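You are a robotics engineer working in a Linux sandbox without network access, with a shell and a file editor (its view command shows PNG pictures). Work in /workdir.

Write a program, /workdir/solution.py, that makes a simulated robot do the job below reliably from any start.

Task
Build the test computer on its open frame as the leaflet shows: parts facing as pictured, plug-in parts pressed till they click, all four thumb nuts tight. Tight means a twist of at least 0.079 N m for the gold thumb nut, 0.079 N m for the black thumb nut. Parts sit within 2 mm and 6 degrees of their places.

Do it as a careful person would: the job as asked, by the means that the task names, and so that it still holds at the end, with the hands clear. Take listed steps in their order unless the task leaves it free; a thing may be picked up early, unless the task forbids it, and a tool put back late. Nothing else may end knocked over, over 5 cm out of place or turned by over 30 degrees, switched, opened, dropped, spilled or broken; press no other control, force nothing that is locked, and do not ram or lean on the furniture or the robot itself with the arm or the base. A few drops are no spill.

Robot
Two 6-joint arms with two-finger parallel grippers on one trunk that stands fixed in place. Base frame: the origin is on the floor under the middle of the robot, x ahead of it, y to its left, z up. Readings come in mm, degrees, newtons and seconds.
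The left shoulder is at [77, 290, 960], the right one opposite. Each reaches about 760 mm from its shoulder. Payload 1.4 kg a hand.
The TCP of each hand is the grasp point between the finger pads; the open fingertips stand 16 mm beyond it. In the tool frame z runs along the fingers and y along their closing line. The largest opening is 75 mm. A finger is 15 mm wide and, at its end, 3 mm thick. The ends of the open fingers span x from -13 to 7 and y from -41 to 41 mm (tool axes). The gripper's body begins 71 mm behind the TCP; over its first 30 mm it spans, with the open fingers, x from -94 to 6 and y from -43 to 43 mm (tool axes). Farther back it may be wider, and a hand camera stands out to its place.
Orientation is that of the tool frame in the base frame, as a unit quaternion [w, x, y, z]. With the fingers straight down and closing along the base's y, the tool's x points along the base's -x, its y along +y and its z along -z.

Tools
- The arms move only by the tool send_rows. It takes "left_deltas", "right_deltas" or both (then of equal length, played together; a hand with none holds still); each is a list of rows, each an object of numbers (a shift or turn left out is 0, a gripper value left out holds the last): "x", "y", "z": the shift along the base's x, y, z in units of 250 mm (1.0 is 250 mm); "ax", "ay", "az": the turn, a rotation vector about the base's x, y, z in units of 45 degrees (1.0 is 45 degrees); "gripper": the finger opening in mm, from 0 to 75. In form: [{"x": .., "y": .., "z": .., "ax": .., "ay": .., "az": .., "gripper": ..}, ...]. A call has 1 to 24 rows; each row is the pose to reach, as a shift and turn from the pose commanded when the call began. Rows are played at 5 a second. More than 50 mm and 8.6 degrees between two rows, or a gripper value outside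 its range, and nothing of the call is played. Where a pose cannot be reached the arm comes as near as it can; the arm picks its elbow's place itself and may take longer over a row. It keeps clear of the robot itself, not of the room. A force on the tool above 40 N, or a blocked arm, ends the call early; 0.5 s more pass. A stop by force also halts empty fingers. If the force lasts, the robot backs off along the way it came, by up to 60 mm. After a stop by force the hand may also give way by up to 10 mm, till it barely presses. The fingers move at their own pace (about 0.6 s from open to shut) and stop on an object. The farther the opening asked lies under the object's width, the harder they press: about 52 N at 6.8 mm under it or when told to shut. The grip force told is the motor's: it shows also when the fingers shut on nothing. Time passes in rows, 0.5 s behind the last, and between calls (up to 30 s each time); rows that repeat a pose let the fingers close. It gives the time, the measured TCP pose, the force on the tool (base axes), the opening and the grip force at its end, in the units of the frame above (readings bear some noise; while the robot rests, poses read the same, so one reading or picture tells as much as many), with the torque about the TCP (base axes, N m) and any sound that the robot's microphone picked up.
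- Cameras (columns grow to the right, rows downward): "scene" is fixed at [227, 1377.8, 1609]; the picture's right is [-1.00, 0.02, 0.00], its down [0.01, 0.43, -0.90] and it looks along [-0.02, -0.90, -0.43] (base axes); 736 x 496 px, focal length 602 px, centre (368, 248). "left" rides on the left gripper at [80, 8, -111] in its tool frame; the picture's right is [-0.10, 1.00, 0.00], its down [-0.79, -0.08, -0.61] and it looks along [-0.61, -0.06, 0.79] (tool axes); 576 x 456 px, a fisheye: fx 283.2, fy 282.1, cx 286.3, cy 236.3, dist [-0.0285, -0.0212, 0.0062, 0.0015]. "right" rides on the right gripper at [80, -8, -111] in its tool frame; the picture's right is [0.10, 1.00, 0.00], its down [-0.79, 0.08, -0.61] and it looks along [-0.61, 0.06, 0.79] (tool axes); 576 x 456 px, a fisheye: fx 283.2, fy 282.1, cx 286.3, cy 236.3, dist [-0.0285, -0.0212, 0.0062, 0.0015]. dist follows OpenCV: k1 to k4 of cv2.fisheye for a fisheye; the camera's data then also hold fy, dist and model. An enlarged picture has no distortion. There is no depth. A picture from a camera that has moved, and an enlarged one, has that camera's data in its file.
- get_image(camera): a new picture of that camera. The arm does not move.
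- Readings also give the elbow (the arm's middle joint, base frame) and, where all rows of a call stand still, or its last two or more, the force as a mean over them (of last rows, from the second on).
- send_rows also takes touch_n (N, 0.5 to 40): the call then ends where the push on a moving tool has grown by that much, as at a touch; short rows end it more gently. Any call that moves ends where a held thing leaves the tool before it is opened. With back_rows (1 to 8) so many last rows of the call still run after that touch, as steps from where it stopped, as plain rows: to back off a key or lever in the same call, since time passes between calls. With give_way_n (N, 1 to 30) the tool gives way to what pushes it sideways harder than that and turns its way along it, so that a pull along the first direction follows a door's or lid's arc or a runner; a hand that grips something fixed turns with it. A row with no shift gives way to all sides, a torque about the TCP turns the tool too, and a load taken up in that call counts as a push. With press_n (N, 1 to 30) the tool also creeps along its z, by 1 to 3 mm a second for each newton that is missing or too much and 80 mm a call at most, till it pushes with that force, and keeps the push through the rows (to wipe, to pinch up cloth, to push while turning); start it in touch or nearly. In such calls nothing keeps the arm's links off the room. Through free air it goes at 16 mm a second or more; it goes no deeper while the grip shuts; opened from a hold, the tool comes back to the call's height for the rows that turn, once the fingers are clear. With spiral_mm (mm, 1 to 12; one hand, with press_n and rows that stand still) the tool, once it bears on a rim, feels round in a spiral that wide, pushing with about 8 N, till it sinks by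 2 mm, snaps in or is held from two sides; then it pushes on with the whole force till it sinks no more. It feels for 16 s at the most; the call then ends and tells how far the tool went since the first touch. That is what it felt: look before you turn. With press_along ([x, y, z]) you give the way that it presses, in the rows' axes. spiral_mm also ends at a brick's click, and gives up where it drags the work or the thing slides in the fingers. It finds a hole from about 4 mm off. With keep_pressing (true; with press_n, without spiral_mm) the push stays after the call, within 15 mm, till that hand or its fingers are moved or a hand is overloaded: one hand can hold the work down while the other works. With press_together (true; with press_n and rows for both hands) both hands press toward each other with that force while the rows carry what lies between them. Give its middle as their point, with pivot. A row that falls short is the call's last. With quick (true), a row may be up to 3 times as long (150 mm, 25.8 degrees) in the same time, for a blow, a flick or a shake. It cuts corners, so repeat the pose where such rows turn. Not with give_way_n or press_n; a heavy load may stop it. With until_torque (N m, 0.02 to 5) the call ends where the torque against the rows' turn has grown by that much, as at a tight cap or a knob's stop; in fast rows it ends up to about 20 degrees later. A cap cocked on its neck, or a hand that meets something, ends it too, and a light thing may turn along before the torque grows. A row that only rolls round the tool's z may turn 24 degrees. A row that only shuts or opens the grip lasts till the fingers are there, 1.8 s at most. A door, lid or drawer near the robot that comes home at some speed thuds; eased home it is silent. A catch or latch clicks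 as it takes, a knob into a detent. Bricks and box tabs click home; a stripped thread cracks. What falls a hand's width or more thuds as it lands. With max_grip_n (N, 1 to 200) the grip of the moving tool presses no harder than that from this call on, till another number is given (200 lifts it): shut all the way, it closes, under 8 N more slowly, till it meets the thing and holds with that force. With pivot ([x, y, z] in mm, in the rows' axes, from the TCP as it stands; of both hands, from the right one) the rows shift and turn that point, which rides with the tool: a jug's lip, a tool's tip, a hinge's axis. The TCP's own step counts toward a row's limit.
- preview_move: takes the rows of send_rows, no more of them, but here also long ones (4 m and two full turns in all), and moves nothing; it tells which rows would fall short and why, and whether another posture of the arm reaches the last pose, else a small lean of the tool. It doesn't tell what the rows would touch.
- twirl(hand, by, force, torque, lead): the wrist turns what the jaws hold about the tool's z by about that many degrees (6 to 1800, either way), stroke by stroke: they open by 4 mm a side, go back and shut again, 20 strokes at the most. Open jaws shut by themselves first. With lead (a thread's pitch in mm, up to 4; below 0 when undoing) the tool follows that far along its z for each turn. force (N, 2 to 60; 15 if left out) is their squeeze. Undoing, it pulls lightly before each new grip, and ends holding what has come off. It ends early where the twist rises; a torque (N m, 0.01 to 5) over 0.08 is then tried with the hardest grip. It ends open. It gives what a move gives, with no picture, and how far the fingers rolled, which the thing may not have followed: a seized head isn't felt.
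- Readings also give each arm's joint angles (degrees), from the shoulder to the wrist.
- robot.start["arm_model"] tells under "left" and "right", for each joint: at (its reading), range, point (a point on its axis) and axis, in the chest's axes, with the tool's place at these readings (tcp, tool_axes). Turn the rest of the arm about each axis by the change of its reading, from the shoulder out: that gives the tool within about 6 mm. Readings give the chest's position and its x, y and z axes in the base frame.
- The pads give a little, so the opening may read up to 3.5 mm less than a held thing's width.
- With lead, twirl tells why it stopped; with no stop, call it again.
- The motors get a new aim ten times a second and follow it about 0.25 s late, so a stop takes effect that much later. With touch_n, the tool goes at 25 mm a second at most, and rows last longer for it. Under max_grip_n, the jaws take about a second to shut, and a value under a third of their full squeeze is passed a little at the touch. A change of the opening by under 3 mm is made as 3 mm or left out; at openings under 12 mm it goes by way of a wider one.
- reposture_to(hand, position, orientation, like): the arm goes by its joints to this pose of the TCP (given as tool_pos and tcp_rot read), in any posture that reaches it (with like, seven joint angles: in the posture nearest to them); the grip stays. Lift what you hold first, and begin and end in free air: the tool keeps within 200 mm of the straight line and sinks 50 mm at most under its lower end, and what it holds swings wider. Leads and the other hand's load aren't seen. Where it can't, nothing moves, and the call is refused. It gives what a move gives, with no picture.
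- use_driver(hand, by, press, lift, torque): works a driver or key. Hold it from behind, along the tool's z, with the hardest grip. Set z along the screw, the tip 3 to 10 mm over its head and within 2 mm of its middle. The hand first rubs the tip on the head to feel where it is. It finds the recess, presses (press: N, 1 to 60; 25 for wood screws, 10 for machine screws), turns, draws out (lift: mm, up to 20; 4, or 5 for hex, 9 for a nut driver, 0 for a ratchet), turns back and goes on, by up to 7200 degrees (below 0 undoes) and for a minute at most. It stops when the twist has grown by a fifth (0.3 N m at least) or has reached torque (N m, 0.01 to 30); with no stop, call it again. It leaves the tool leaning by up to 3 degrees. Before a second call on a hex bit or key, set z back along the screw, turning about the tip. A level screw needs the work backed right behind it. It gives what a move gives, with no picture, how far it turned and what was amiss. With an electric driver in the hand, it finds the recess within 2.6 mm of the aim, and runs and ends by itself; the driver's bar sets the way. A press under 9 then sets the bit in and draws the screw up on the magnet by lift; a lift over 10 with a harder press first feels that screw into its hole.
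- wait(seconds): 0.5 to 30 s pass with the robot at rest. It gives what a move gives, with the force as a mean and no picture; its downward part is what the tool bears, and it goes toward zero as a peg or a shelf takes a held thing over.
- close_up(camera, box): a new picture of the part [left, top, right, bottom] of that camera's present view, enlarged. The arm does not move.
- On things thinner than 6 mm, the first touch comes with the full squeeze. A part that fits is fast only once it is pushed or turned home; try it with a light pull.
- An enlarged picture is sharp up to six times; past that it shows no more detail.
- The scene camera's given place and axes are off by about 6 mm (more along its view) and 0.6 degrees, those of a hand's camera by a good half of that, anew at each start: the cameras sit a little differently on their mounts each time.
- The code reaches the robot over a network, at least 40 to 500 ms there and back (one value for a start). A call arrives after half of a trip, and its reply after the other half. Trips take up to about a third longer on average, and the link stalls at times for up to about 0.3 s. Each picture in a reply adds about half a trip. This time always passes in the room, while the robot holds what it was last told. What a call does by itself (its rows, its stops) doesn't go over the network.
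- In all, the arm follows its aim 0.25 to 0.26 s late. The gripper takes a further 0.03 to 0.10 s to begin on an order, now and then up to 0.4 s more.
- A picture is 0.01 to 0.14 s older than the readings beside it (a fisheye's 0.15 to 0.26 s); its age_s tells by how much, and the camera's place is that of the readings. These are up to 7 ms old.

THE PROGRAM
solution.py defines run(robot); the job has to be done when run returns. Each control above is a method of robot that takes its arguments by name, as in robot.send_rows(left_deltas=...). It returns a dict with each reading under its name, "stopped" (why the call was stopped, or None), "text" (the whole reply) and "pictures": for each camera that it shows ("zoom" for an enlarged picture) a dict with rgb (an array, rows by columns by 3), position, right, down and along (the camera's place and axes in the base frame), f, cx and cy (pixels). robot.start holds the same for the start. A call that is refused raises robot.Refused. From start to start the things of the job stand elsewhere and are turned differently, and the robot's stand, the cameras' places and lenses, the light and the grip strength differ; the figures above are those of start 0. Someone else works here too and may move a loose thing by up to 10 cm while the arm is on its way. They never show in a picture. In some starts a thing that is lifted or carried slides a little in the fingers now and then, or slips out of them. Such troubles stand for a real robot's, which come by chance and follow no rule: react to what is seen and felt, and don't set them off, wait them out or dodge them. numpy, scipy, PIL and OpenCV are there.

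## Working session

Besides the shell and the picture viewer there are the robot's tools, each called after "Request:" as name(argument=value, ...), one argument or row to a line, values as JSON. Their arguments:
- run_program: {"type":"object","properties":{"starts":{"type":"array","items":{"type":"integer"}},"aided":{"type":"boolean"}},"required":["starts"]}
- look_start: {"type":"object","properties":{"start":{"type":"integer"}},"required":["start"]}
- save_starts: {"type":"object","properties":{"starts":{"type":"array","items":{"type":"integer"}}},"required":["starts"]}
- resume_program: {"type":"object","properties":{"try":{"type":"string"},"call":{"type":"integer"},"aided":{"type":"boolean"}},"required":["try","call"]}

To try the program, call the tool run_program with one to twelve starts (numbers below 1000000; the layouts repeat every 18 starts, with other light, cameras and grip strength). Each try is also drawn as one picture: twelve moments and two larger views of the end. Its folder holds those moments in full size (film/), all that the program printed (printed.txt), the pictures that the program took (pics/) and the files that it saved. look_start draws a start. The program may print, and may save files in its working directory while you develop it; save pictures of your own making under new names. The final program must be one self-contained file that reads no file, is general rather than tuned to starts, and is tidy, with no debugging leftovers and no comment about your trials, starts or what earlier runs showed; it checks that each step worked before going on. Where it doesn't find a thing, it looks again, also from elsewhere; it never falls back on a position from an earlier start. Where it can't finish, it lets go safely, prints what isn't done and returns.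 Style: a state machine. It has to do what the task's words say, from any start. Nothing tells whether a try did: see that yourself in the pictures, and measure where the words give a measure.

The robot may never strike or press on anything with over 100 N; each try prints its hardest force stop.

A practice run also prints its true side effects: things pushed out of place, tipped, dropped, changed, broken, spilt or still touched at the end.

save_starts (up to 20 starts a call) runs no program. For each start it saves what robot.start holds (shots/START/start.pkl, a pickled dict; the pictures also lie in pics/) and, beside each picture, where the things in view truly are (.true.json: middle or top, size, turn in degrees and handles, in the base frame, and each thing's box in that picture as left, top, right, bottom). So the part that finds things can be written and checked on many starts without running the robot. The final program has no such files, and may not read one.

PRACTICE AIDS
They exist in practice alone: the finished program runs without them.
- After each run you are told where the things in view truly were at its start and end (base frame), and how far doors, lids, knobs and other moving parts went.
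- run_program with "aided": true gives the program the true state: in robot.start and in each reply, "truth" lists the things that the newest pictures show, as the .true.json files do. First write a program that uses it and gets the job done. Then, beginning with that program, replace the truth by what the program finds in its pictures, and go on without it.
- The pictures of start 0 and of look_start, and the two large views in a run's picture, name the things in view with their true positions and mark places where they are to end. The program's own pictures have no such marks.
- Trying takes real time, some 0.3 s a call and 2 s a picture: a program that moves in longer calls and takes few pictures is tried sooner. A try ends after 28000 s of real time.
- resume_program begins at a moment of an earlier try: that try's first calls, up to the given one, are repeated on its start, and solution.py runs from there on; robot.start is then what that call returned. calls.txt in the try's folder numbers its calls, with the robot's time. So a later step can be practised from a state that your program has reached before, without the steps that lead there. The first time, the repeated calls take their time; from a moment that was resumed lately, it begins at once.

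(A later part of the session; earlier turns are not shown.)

View /tmp/a.png

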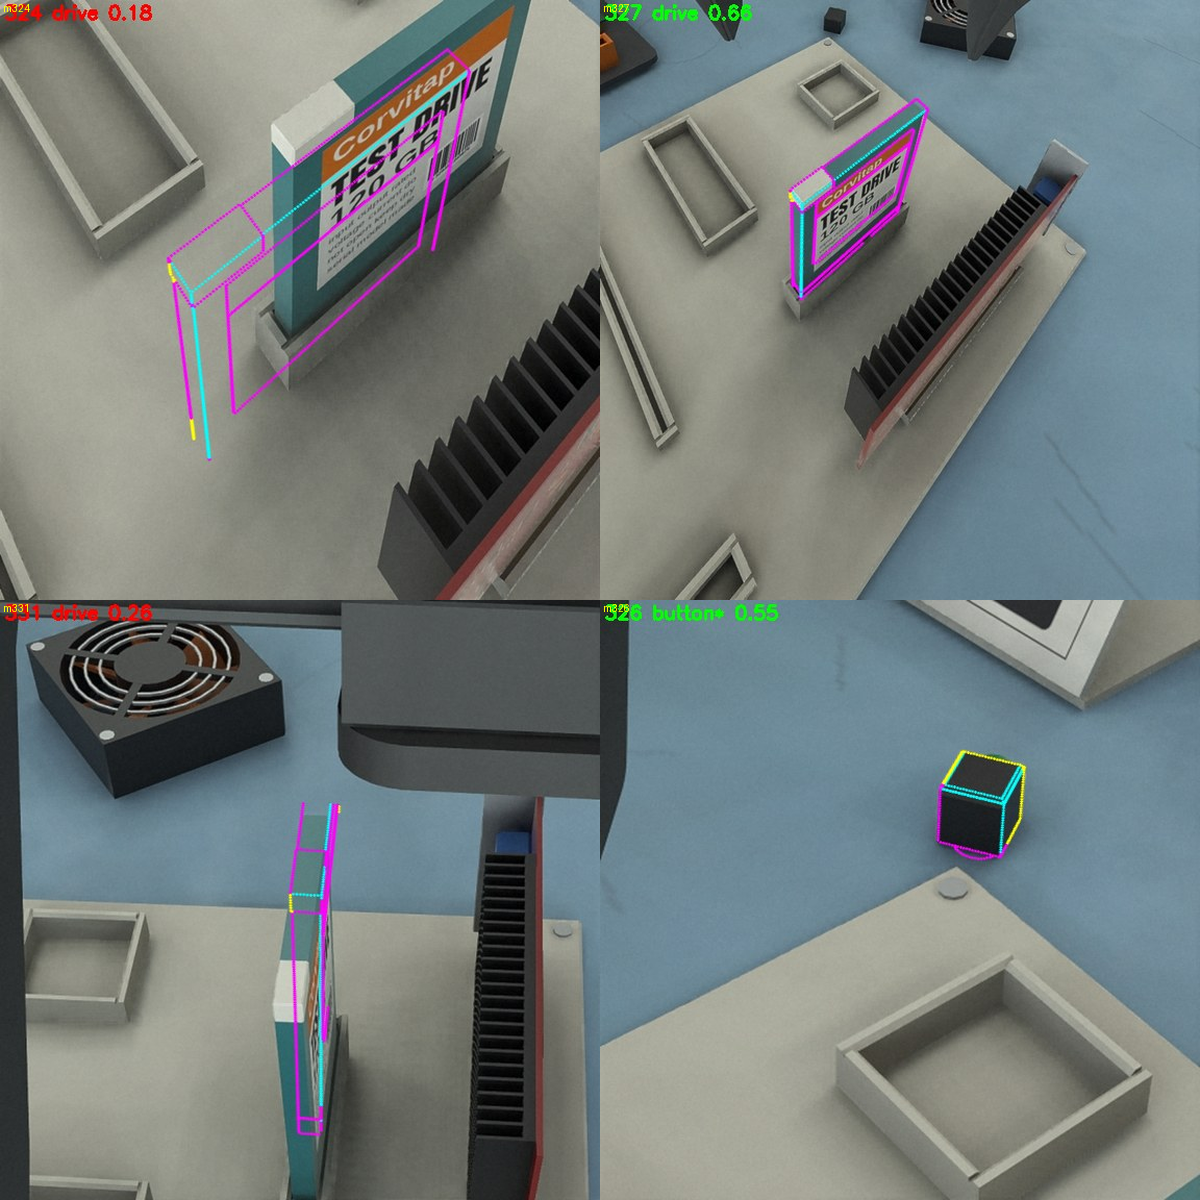

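```bash
cd /workdir && cat src/g_sight.py | sed -n '1,215p'
```

```text
# --------------------------------------------------------------------- scene

def in_holder(name, height=5.0, axes=None):
    return pose(np.add(RACK_AT, (*HOLDERS[name][:2], height)), axes)


STORED = [("mainboard", pose((0, 0, 21.6)), (1.5, 1.5, 0.3, 0.3, 0.3, 1.0)),
          ("processor", pose((-150, 60, 16)), (4, 4, 0.3, 0.5, 0.5, 7)),
          ("contact frame", pose((-150, -35, 16)), (8, 5, 1.5, 1, 8, 3)),
          ("memory", in_holder("near memory", 4, ry(3.4)), (0.5, 0.5, 0.5, 0.4, 3, 0.4)),
          ("memory", in_holder("far memory", 4, ry(-3.4)), (0.5, 0.5, 0.5, 0.4, 3, 0.4)),
          ("power module", in_holder("power", 4), (0.5, 0.5, 0.5, 2, 0.5, 0.7)),
          ("drive", in_holder("drive", 4), (0.5, 1.0, 0.5, 2, 0.5, 0.7)),
          ("card", in_holder("card", 4), (0.5, 1.0, 0.5, 3, 0.5, 0.5)),
          ("cooler", in_holder("cooler", 4), (1, 1, 0.5, 1, 1, 1)),
          ("fan", in_holder("fan", 44), (1, 1, 0.5, 1, 2, 1))]
LANDMARKS = (("mainboard",), ("memory", "power module", "drive", "card"))
LOOSE = ["frame", "heat sink", "gold nut", "gold nut", "button", "black nut", "black nut"]
STILL, STANDING = np.zeros((6, 6)), variances((0.1, 0.1, 0.02, 0.02, 0.02, 0.05))
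SETTLED, NUDGED = variances((0.8, 0.8, 0.1, 0.2, 0.2, 1.5)), variances((6.0, 6.0, 0.2, 0.1, 0.1, 4.0))
SLIDING, SLIPPED = variances((0.15, 0.05, 0.15, 0.08, 0.3, 0.08)), variances((5.0, 0.7, 5.0, 2.0, 14.0, 2.0))
UNSURE, TOPPLED = variances((1.5, 0.1, 1.5, 0.3, 1.5, 0.3)), variances((3.0, 3.0, 3.0, 6.0, 6.0, 5.0))
LYING, TILTED = np.array([1.0, 1.0, 0.3, 0.5, 0.5, 1.0]), np.array([1.0, 1.0, 4.0, 8.0, 8.0, 1.0])


def across_sight(view, point):
    return np.linalg.svd((point - view.eye[:3, 3])[None])[2][1:]


def along_to(origin, ray, height):
    """Where a ray comes to a height."""
    return origin + ray * (height - origin[2]) / ray[2]


def settled(kind, frame, floor):
    """The resting pose into which a thing falls from a pose close to it."""
    best = None
    for rest, k in itertools.product(kind.rests, range(kind.repeats)):
        rest = rest @ pose(axes=rz(360 * k / kind.repeats))
        swing = frame[:3, :3] @ rest[:3, :3].T
        if best is None or swing[2, 2] > best[0]:
            best = swing[2, 2], pose(axes=rz(heading(swing))) @ rest
    lowest = kind.shape.corners[apply(frame, kind.shape.corners)[:, 2].argmin()]
    return shifted(best[1], np.r_[(apply(frame, lowest) - apply(best[1], lowest))[:2], floor])


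class Scene:
    """The bench and all that is on it, kept up to date from the hands' pictures."""

    def __init__(self, robot):
        self.belief = Belief()
        self.arms = [Arm(robot, side, self.belief) for side in ("left", "right")]
        common = np.zeros((6, len(self.belief.covariance)))
        for arm in self.arms:
            common[:, arm.calibration.slot][:, Calibration.STAND] = lever(pose((500, 0, BENCH_TOP)), arm.chain.base).T
        self.belief.covariance += common.T @ variances((40, 40, 8, 0.7, 0.7, 2.5)) @ common
        self.kinds = catalogue()
        self.mat = mat_model()
        self.bench = Thing("bench", Kind(joined([(self.mat, pose()), *trays()]), MAT, 0.0), self.belief)
        stocks = [[(self.kinds[name].shape, stored) for name, stored, _ in STORED if name in names] for names in LANDMARKS]
        self.landmarks = [Thing("tray", Kind(joined([tray, *stock]), TRAY, 0.0), self.belief) for tray, stock in zip(trays(), stocks)]
        self.fingers = Thing("fingers", Kind(hand_shape(75.0), FINGER, 0.0), self.belief)
        self.things = [Thing(name, self.kinds[name], self.belief) for name in [entry[0] for entry in STORED] + LOOSE]
        self.computer = self.named("frame")[0]

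    def named(self, name):
        return [thing for thing in self.things if thing.name == name]

    def placed(self):
        return [thing for thing in self.things if thing.local is not None]

    def homes(self, thing):
        return [self.bench.pose @ stored for name, stored, _ in STORED if name == thing.name]

    def grounded(self, thing):
        """A thing's pose, raised out of the mat or tray if it has been measured a little too low."""
        floor = min(self.bare.heights(thing.middle), BENCH_TOP + 4.0)
        return raised(thing.pose, max(floor - apply(thing.pose, thing.shape.corners)[:, 2].min(), 0.0))

    def is_loose(self, thing):
        """Whether a thing is out of the places in the trays."""
        return not any(gap(home, thing.pose)[0] < 25 and lean(thing.pose) < 25 for home in self.homes(thing))

    def distrust(self, point):
        """Has the things near a mishap measured anew when they next come into view."""
        for thing in self.placed():
            if thing.hand is None and thing is not self.computer and norm((thing.middle - point)[:2]) < thing.shape.radius + 70:
                self.belief.loosen(thing, SETTLED)
                thing.seen = False

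    def bare(self):
        shoulders = Shape([box((100, 166), (-495, 495), (840, 895), None)])
        return Relief([(self.bench.shape, self.bench.pose), (shoulders, pose())])

    def relief(self, *without, extra=()):
        things = [(thing.shape, thing.pose) for thing in self.placed() if thing.hand is None and thing not in without]
        return Relief([*things, *extra], self.bare)

    def scenery(self, *without):
        """Shapes and poses of all that a camera may see."""
        hands = [(hand_shape(round(arm.opening, 1)), arm.tool) for arm in self.arms if self.fingers not in without]
        if any(thing in self.landmarks for thing in without):
            return [(self.mat, self.bench.pose), *hands]
        return [(thing.shape, thing.pose) for thing in [self.bench, *self.placed()]
                if thing.local is not None and thing not in without] + hands

    # ---- measuring

    def match(self, arm, view, thing, change=STILL):
        """Fits a thing to a picture, as widely as the doubt about it and a change since the last look ask."""
        view.eye = arm.eye
        middle, radius = thing.middle, min(thing.shape.radius, 150.0)
        own = thing.rows(middle)[:, thing.slot]
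        rows = thing.rows(middle) - arm.calibration.eye_rows(arm.posture, middle)
        sight = middle - view.eye[:3, 3]
        noise = variances([0.08] * 3 + [math.degrees(0.08 / radius)] * 3) + own @ change @ own.T
        noise[:3, :3] += np.outer(sight, sight) * (0.14 / radius + 1.0 / radius ** 2) ** 2
        match = Match([view], thing.shape, thing.pose, self.belief.doubt(rows) + noise, self.scenery(thing)).solve()
        match.rows, match.change, match.colours = rows, change, match.colouring()
        match.quality = math.sqrt(match.support * match.colours) * (match.count >= 8)
        match.good = match.quality >= np.interp(min(match.doubt, 0.6 * match.moved + 0.5), (1.0, 4.0), (0.3, 0.42)) and match.surprise < 7.0
        return match

    def adopt(self, thing, match):
        self.belief.loosen(thing, match.change)
        self.belief.learn(match.rows, match.prior, match.twist, match.covariance)

    def measure(self, arm, view, thing, change=STILL, upset=None, least=0.0):
        """Measures a thing that may have moved a little or, if that fits clearly better, a good deal."""
        match = self.match(arm, view, thing, change)
        if upset is not None and (match.quality < 0.62 or match.surprise > 4.0):
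            wide = self.match(arm, view, thing, upset)
            match = wide if wide.good and (wide.quality > match.quality + 0.06 or not match.good) else match
        good = match.good and match.quality >= least
        trace("measure", thing.name + "*" * (match.change is upset), match, good, view, self)
        if good and not (thing.hand is arm and thing.seen and match.moved < 0.1):
            self.adopt(thing, match)
            view.eye, thing.seen = arm.eye, True
        return good

    def exposure(self, view, thing, frame=None):
        """The share of a thing that is in a picture and not hidden."""
        points = apply(thing.pose if frame is None else frame, thing.shape.edges.mean(1)[::len(thing.shape.edges) // 60 + 1])
        reach = np.linalg.norm(points - view.eye[:3, 3], axis=1)
        depth = cast(self.scenery(thing), view.eye[:3, 3], unit(points - view.eye[:3, 3]))[0]
        return np.mean(view.shows(view.project(points)) & (depth > reach - 5))

    def zoom(self, arm, points, margin=10.0):
        """An enlarged picture of some points and their surroundings."""
        lens = arm.lens
        lens.eye = arm.eye
        pixels = lens.project(np.asarray(points))
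        low, high = pixels.min(0), pixels.max(0)
        least = max(48.0 * (lens.rays((low + high) / 2) @ lens.eye[:3, 2]) ** 2, 16.0)
        half = min(max((high - low).max() / 2 + margin / lens.grain(np.mean(points, axis=0)), least), 200.0)
        middle = np.clip((low + high) / 2, half + 1, lens.size - half - 1)
        return self.picture(arm, [*(middle - half), *(middle + half)])

    def picture(self, arm, box=None):
        """A new picture, with its exposure and tint set by what is known to be in it."""
        view = arm.picture(box)
        if arm.oriented:
            pixels = np.stack(np.meshgrid(*(np.linspace(4, size - 5, 24) for size in view.size)), -1).reshape(-1, 2)
            _, colour, normal, _ = cast(self.scenery(), view.eye[:3, 3], view.rays(pixels))
            expected, seen = shaded(colour, normal), sample(view.blurred(1.5), pixels)
            good = ~np.isnan(expected[:, 0]) & (likeness(seen, expected) > 0.25) & view.shows(pixels)
            if good.sum() > 40:
                view.rgb, view.blurs = view.rgb * np.float32(np.median((expected[good] + 5) / (seen[good] + 5), axis=0)), {}
        return view

    def look_at(self, arm, thing, change=STILL, upset=None, least=0.0):
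        """Measures a thing in an enlarged picture."""
        doubt = self.belief.doubt(thing.rows(thing.middle) - arm.calibration.eye_rows(arm.posture, thing.middle)) + change
        margin = (8.0 if upset is None else 14.0) + min(1.5 * math.sqrt(np.trace(doubt[:3, :3])), 30.0)
        return self.measure(arm, self.zoom(arm, apply(thing.pose, thing.shape.corners), margin), thing, change, upset, least)

    # ---- getting to know the cameras and the bench

    def calibrate(self, arm):
        """Learns from the fingers how the camera sits, and from the mat how it tints."""
        view = arm.picture()
        pixels = np.stack(np.meshgrid(*(np.arange(0, size, 4) for size in view.size)), -1).reshape(-1, 2)
        colours = sample(view.rgb, pixels[view.rays(pixels)[:, 2] < -0.5])
        mat = colours[likeness(colours, np.array(MAT, float)) > 0.5]
        if len(mat) > 200:
            arm.gain = arm.gain * MAT / np.median(mat, axis=0)
        self.fingers.shape = hand_shape(round(arm.opening, 1))
        self.fingers.put(pose(), STILL, arm)
        tips = [(x, y * (arm.opening / 2 + 10), z) for x, z in ((7, TIP), (-30, -20)) for y in (-1, 1)]
        return self.measure(arm, self.zoom(arm, apply(arm.tool, tips)), self.fingers)

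    def orient(self, arm):
        """Finds the trays in an arm's first pictures, with the help of the parts stored on them."""
        view, board = arm.picture(), self.kinds["mainboard"]
        if self.bench.local is None:
            arm.oriented = any(self.try_bench(arm, view, pixel) for pixel in self.spots(view, board, board.marks[0], None))
            for thing, (_, stored, spread) in zip(self.things, STORED if arm.oriented else ()):
                thing.put(self.bench.pose @ stored, variances(spread))
            return
        for tray in sorted(self.landmarks, key=lambda tray: view.grain(tray.middle)):
            view.eye = arm.eye
            if self.exposure(view, tray) > 0.75 and view.grain(tray.middle) < 1.7:
                arm.oriented |= self.look_at(arm, tray, least=0.55)

    def try_bench(self, arm, view, pixel):
        """Takes a green patch for the mainboard on its tray, and sees whether that fits."""
        stored, before = STORED[0][1], self.belief.covariance.copy()
        point = view.on_level(pixel, BENCH_TOP + stored[2, 3])
        for thing in (self.bench, *self.landmarks):
            thing.put(pose(point - stored[:3, 3]), STILL)
        self.belief.tie(across_sight(view, point) @ arm.calibration.eye_rows(arm.posture, point)[:3], np.eye(2) * 20.0 ** 2)
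        if not self.look_at(arm, self.landmarks[0], least=0.58):
```

```bash
cd /workdir && cat src/g_sight.py | sed -n '215,410p'; sed -n '/^class Thing/,$p' src/e_world.py
```

```text
        if not self.look_at(arm, self.landmarks[0], least=0.58):
            self.bench.local, self.belief.covariance = None, before
            return False
        offset = arm.calibration.values[:3] * (1, 1, 0)
        for thing in (self.bench, *self.landmarks):
            thing.local = shifted(thing.local, -offset)
        for each in self.arms:
            each.calibration.values[:3] -= offset
        return True

    # ---- finding things

    def ground(self, view):
        """For a grid of pixels: the colours expected, and where nothing new can be made out."""
        grid = np.stack(np.meshgrid(*(np.arange(0, size, 2) for size in view.size)), -1)
        x, y, _ = np.moveaxis(apply(inverse(self.bench.pose), view.on_level(grid, BENCH_TOP + 20)), -1, 0)
        inside = (x > BENCH_X[0] - 60) & (x < 330) & (y > BENCH_Y[0] - 50) & (y < BENCH_Y[1] + 30) & view.shows(grid)
        expected = np.full((*inside.shape, 3), np.nan)
        _, colour, normal, _ = cast(self.scenery(), view.eye[:3, 3], view.rays(grid[inside]))
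        expected[inside] = shaded(colour, normal)
        return expected

    def spots(self, view, kind, mark, expected):
        """Pixels where a patch of a telling colour shows that nothing known accounts for, the likeliest first."""
        seen = view.blurred(0.7)[::2, ::2]
        like = likeness(seen, mark.colour)
        if expected is not None and kind.shape.radius < 20:
            like = np.maximum(like, likeness(seen, 0.75 * mark.colour + 0.25 * expected))
        mask = like > 0.4
        if expected is not None:
            known = np.isnan(expected[..., 0]) | (likeness(np.nan_to_num(expected), mark.colour) > 0.4)
            mask &= (like > likeness(seen, expected)) & ~known
        size = 1 + 2 * (kind.shape.radius > 40)
        mask = cv2.morphologyEx(mask.astype(np.uint8), cv2.MORPH_OPEN, np.ones((2, 2) if size == 1 else (size, size)))
        mask = cv2.morphologyEx(mask, cv2.MORPH_CLOSE, np.ones((size, size)))
        _, _, stats, centres = cv2.connectedComponentsWithStats(mask)
        found = []
        for cells, pixel in zip(stats[1:, cv2.CC_STAT_AREA], 2 * centres[1:]):
            area = cells * (2 * view.grain(view.on_level(pixel, BENCH_TOP + 10))) ** 2
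            if 0.1 * mark.patch < area < min(6 * kind.shape.radius ** 2, 12 * mark.patch) and view.rays(pixel)[2] < -0.25:
                found.append((abs(math.log(area / mark.patch)), pixel))
        return [pixel for _, pixel in sorted(found, key=lambda entry: entry[0])]

    def clues(self, view, thing, expected):
        """Marks and pixels worth a closer look. A thing that was lost may show any of its colours, not far from where it was."""
        kind = thing.kind
        if thing.last is None:
            return [(kind.marks[0], pixel) for pixel in self.spots(view, kind, kind.marks[0], expected)[:4]]
        found = [(gap(pose(view.on_level(pixel, BENCH_TOP + 10)), thing.last)[0] + 25 * rank, mark, pixel)
                 for mark in kind.marks for rank, pixel in enumerate(self.spots(view, kind, mark, expected))]
        return [(mark, pixel) for far, mark, pixel in sorted(found, key=lambda entry: entry[0])[:5] if far < 400 or kind.shape.radius < 20]

    def support(self, point):
        """Height of what lies under a point."""
        fixed = [(thing.shape, thing.pose) for thing in (self.bench, self.computer) if thing.local is not None]
        offsets = np.array([(0, 0, 0), (4, 0, 0), (-4, 0, 0), (0, 4, 0), (0, -4, 0)])
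        drops = [cast(fixed, np.r_[point[:2], BENCH_TOP + 300] + offset, -UP[None])[0][0] for offset in offsets]
        return BENCH_TOP + 300 - min(np.median(drops), 300.0)

    def resting(self, kind, mark, origin, ray):
        """Poses on level ground that put a coloured patch on a ray, each with the rank of the side that it rests on."""
        for rank, rest in enumerate(kind.rests):
            height = apply(rest, mark.at)[2]
            floor = self.support(along_to(origin, ray, BENCH_TOP + height))
            for yaw in range(0, 360 // kind.repeats if abs(rest[2, 2]) > 0.99 else 360, 30):
                frame = pose(axes=rz(yaw)) @ rest
                yield shifted(frame, along_to(origin, ray, floor + height) - apply(frame, mark.at)), rank

    def guesses(self, view, thing, mark, ray):
        """Rated poses on level ground that put a coloured patch near a ray: the best ones, and the best on each side."""
        kind, others, random, rated = thing.kind, self.scenery(thing), np.random.default_rng(0), []
        for frame, rank in self.resting(kind, mark, view.eye[:3, 3], ray):
            jitter = random.normal(size=(48, 6)) * (*[0.1 * kind.shape.radius + 0.5] * 2, 0, 0, 0, 8)
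            frames = twisted(frame, apply(frame, kind.shape.middle), jitter * (np.arange(48) > 0)[:, None])
            scores = Pattern(view, kind.shape, frame, others).rate(frames)
            rated.append((scores.max(), frames[scores.argmax()], rank))
        rated.sort(key=lambda entry: -entry[0] * (1.0 if entry[2] == 0 else 0.96))
        ranks = [rank for *_, rank in rated]
        rated = [entry[:2] for k, entry in enumerate(rated) if k < 3 or ranks[:k].count(ranks[k]) < 1 + (len(kind.rests) < 4)]
        return sorted(rated, key=lambda entry: -entry[0])[:8]

    def evidence(self, view, thing, point):
        return Evidence(view, thing.shape, self.scenery(thing), point)

    def tumbled(self, view, thing, mark, ray):
        """Rated poses of a fallen thing near a ray, which may lean on whatever is there."""
        kind, origin, ground, random = thing.kind, view.eye[:3, 3], self.relief(thing), np.random.default_rng(0)
        point = origin + ray * min(cast(self.scenery(thing), origin, ray[None])[0][0] - 8.0, 900.0)
        evidence, radius = self.evidence(view, thing, point), kind.shape.radius
        probes = kind.shape.middle + radius * np.array([UP, -UP] + [(1, 0, 0)] * (kind.repeats == 1))

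        def bettered(frames, count, spread, keep):
            jitter = random.normal(size=(count, len(frames), 6)) * spread * np.repeat((0.12 * radius, 9.0), 3)
            jitter[0], jitter[:count // 3, :, 3:5] = 0.0, 0.0
            tries = twisted(frames, placed(frames, kind.shape.middle[None])[:, 0], jitter)
            tries = ground.lowered(kind, tries.reshape(-1, 4, 4), ray)
            gains = evidence.rate(tries)[0]
            best = gains.reshape(count, -1).argmax(0) * len(frames) + np.arange(len(frames))
            best = best[spaced(placed(tries[best], probes).reshape(len(best), -1), np.argsort(-gains[best]), 0.6 * radius, keep)]
            return tries[best], gains[best]

        axes = [rz(yaw) @ rest[:3, :3] for rest in kind.rests for yaw in range(0, 360, 15)] * 3
        axes = np.concatenate([axes, Rotation.random(1200, random_state=0).as_matrix()])
        frames = np.array([pose(point - each @ mark.at, each) for each in axes])
        for stage in ((3, 1.2, 50), (30, 1.0, 24), (40, 0.7, 12), (50, 0.4, 12)):
            frames, gains = bettered(frames, *stage)
        flips = [turned_about(pose(), kind.shape.middle, flip) for flip in Rotation.create_group("O").as_matrix()]
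        frames = np.concatenate([frames, frames[0] @ np.array(flips)])
        for stage in ((24, 0.4, 10), (50, 0.2, 4)):
            frames, gains = bettered(frames, *stage)
        return [(gain, frame) for gain, frame in zip(gains, frames) if gain >= gains[0] - 0.3 * abs(gains[0])]

    def try_pose(self, arm, view, thing, frame, spread):
        """Fits a thing from a guess that was read off this picture. Gives the fit and the belief that goes with it."""
        before = self.belief.covariance.copy()
        thing.put(frame, variances(spread * (80, 80, 1, 1, 1, 10)))
        rows = thing.rows(thing.middle) - arm.calibration.eye_rows(arm.posture, thing.middle)
        self.belief.tie(across_sight(view, thing.middle) @ rows[:3], np.eye(2) * (0.06 * thing.shape.radius + 0.6) ** 2)
        match = self.match(arm, view, thing)
        match.belief, self.belief.covariance, thing.local = self.belief.covariance, before, None
        return match

    def identify(self, arm, view, thing, mark, pixel):
        """Looks whether a coloured patch is the thing, and how it lies. One that was lost may lean on something."""
        ray, fallen = view.rays(pixel), thing.last is not None and thing is not self.computer
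        guess, least = (self.tumbled, (0.15, 0.25)) if fallen else (self.guesses, (0.25, 0.35))
        guesses = guess(view, thing, mark, ray)
        trace("guess", thing.name, guesses[0][0], apply(guesses[0][1], thing.shape.middle))
        if guesses[0][0] < least[0]:
            return False
        if thing.shape.radius < 90 * view.grain(guesses[0][1][:3, 3]):
            view = self.zoom(arm, apply(guesses[0][1], thing.shape.corners), 0.5 * thing.shape.radius)
            guesses = guess(view, thing, mark, ray)
            trace("guess", thing.name, guesses[0][0], apply(guesses[0][1], thing.shape.middle))
            if guesses[0][0] < least[1]:
                return False
        if fallen and guesses[0][0] > 0.7:
            guesses += self.guesses(view, thing, mark, ray)
        return self.recognise(arm, view, thing, [frame for _, frame in guesses], 30 < thing.shape.radius < 120)

    def recognise(self, arm, view, thing, frames, tilted):
        """Takes the thing to be where it best fits a picture from some guesses, if it fits well."""
        spreads = [TILTED if tilted or gap(frame, settled(thing.kind, frame, 0.0))[1] > 3 else LYING for frame in frames]
        matches = [self.try_pose(arm, view, thing, frame, spread) for frame, spread in zip(frames, spreads)]
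        best = max(matches, key=lambda match: match.quality + 0.03 * (lean(match.frame) < 30))
        least = 0.56 if thing.shape.radius < 20 else 0.52
        if thing.last is not None:
            gain, area = np.ravel(self.evidence(view, thing, apply(best.frame, thing.shape.middle)).rate(best.frame[None]))
            least += np.interp(gain / (area + 0.05), (0.0, 0.2, 0.5, 1.2), (0.2, 0.06, 0.0, -0.05))
            trace("   cand", [(round(m.quality, 2), round(lean(m.frame))) for m in matches], gain / (area + 0.05), area, least)
        good = best.quality >= least and self.exposure(view, thing, best.frame) > 0.65
        trace("identify", thing.name, best, good, view, self)
        if good:
            self.belief.covariance, thing.local, thing.hand, thing.seen = best.belief, best.guess, None, True
            self.adopt(thing, best)
        return good

    def look_back(self, arm, thing):
        """Looks closely for a lost thing: as it last stood, back in its holder, and anywhere near."""
        view = self.zoom(arm, [(*thing.last[:2, 3], BENCH_TOP + 15)], thing.shape.radius + 50.0)
        frames = [home for home in self.homes(thing) if all(gap(home, other.pose)[0] > 10 for other in self.placed())]
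        points = apply(thing.last, thing.kind.skin)
        fall = max((points[:, 2] - self.relief().heights(points)).min(), 0.0)
        frames = [frame for frame in frames + [raised(thing.last, -fall)] * int(fall < 25) if self.exposure(view, thing, frame) > 0.65]
        if not (frames and self.recognise(arm, view, thing, frames, True)):
            self.find_missing(arm, view)

    def plainly_shown(self, view, thing):
        return view.grain(thing.middle) < 0.25 + 0.1 * min(thing.shape.radius, 14.0) and self.exposure(view, thing) > 0.7

    def looks_right(self, view, thing):
        """Whether the colours in a wide picture are much as the thing should make them."""
        jitter = np.random.default_rng(0).normal(size=(60, 6)) * (2.5, 2.5, 0.5, 0, 0, 1)
        pattern = Pattern(view, thing.shape, thing.pose, self.scenery(thing))
        return pattern.rate(twisted(thing.pose, thing.middle, jitter)).max() > 0.42

    def scan(self, arm):
        """Takes a wide picture, checks what is known against it and looks in it for what is missing."""
        view = self.picture(arm)
        for thing in sorted(self.things, key=lambda thing: -thing.shape.radius):
            if thing.local is not None and thing.hand is None and self.plainly_shown(view, thing):
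                if not (thing.seen and self.looks_right(view, thing)):
                    if not self.look_at(arm, thing, SETTLED if thing.seen else STILL, NUDGED if thing.seen else None, 0.38):
                        thing.forget()
                    view.eye = arm.eye
        self.find_missing(arm, view)

    def find_missing(self, arm, view):
        expected = None
        for thing in sorted(self.things, key=lambda thing: -thing.shape.radius):
            if thing.local is None:
                expected = self.ground(view) if expected is None else expected
                if any(self.identify(arm, view, thing, *clue) for clue in self.clues(view, thing, expected)):
                    expected, view.eye = None, arm.eye
class Thing:
    """A thing on the bench or in a hand. Its pose is kept in the world, or in the tool frame while it is held."""

    def __init__(self, name, kind, belief):
        self.name, self.kind, self.shape, self.belief = name, kind, kind.shape, belief
        self.local, self.hand, self.width, self.seen, self.last = None, None, 0.0, False, None
        belief.enrol(self, np.zeros((6, 6)))

    @property
    def pose(self):
        return self.local if self.hand is None else self.hand.tool @ self.local

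    @property
    def middle(self):
        return apply(self.pose, self.shape.middle)

    def put(self, local, covariance, hand=None):
        self.local, self.hand, self.seen = local, hand, self.seen and hand is None
        self.belief.reset(self, covariance)

    def put_on(self, carrier, local, covariance):
        self.local, self.hand = carrier.pose @ local, None
        self.belief.derive(self, carrier.rows(self.middle), covariance)

    def square_up(self):
        """Of the poses that look the same, takes the one that is most like a listed way of resting."""
        poses = [self.local @ pose(axes=rz(360 * k / self.kind.repeats)) for k in range(self.kind.repeats)]
        if self.kind.repeats > 4 and 45 < lean(self.local) < 135:
            self.local = max(poses, key=lambda frame: max(frame[2, :3] @ rest[2, :3] for rest in self.kind.rests))

    def forget(self):
        self.last, self.local, self.hand, self.seen = self.pose, None, None, False

    def correct(self, change):
        if self.local is not None:
            self.local = twisted(self.local, apply(self.local, self.shape.middle), change)

    def rows(self, point):
        """How the thing's twist about a point depends on the filter's state."""
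        if self.hand is None:
            return self.belief.rows(self, lever(pose(self.middle), point))
        own = self.belief.rows(self, lever(pose(self.middle, self.hand.tool[:3, :3]), point))
        return own + self.hand.calibration.tool_rows(self.hand.posture, point)
```

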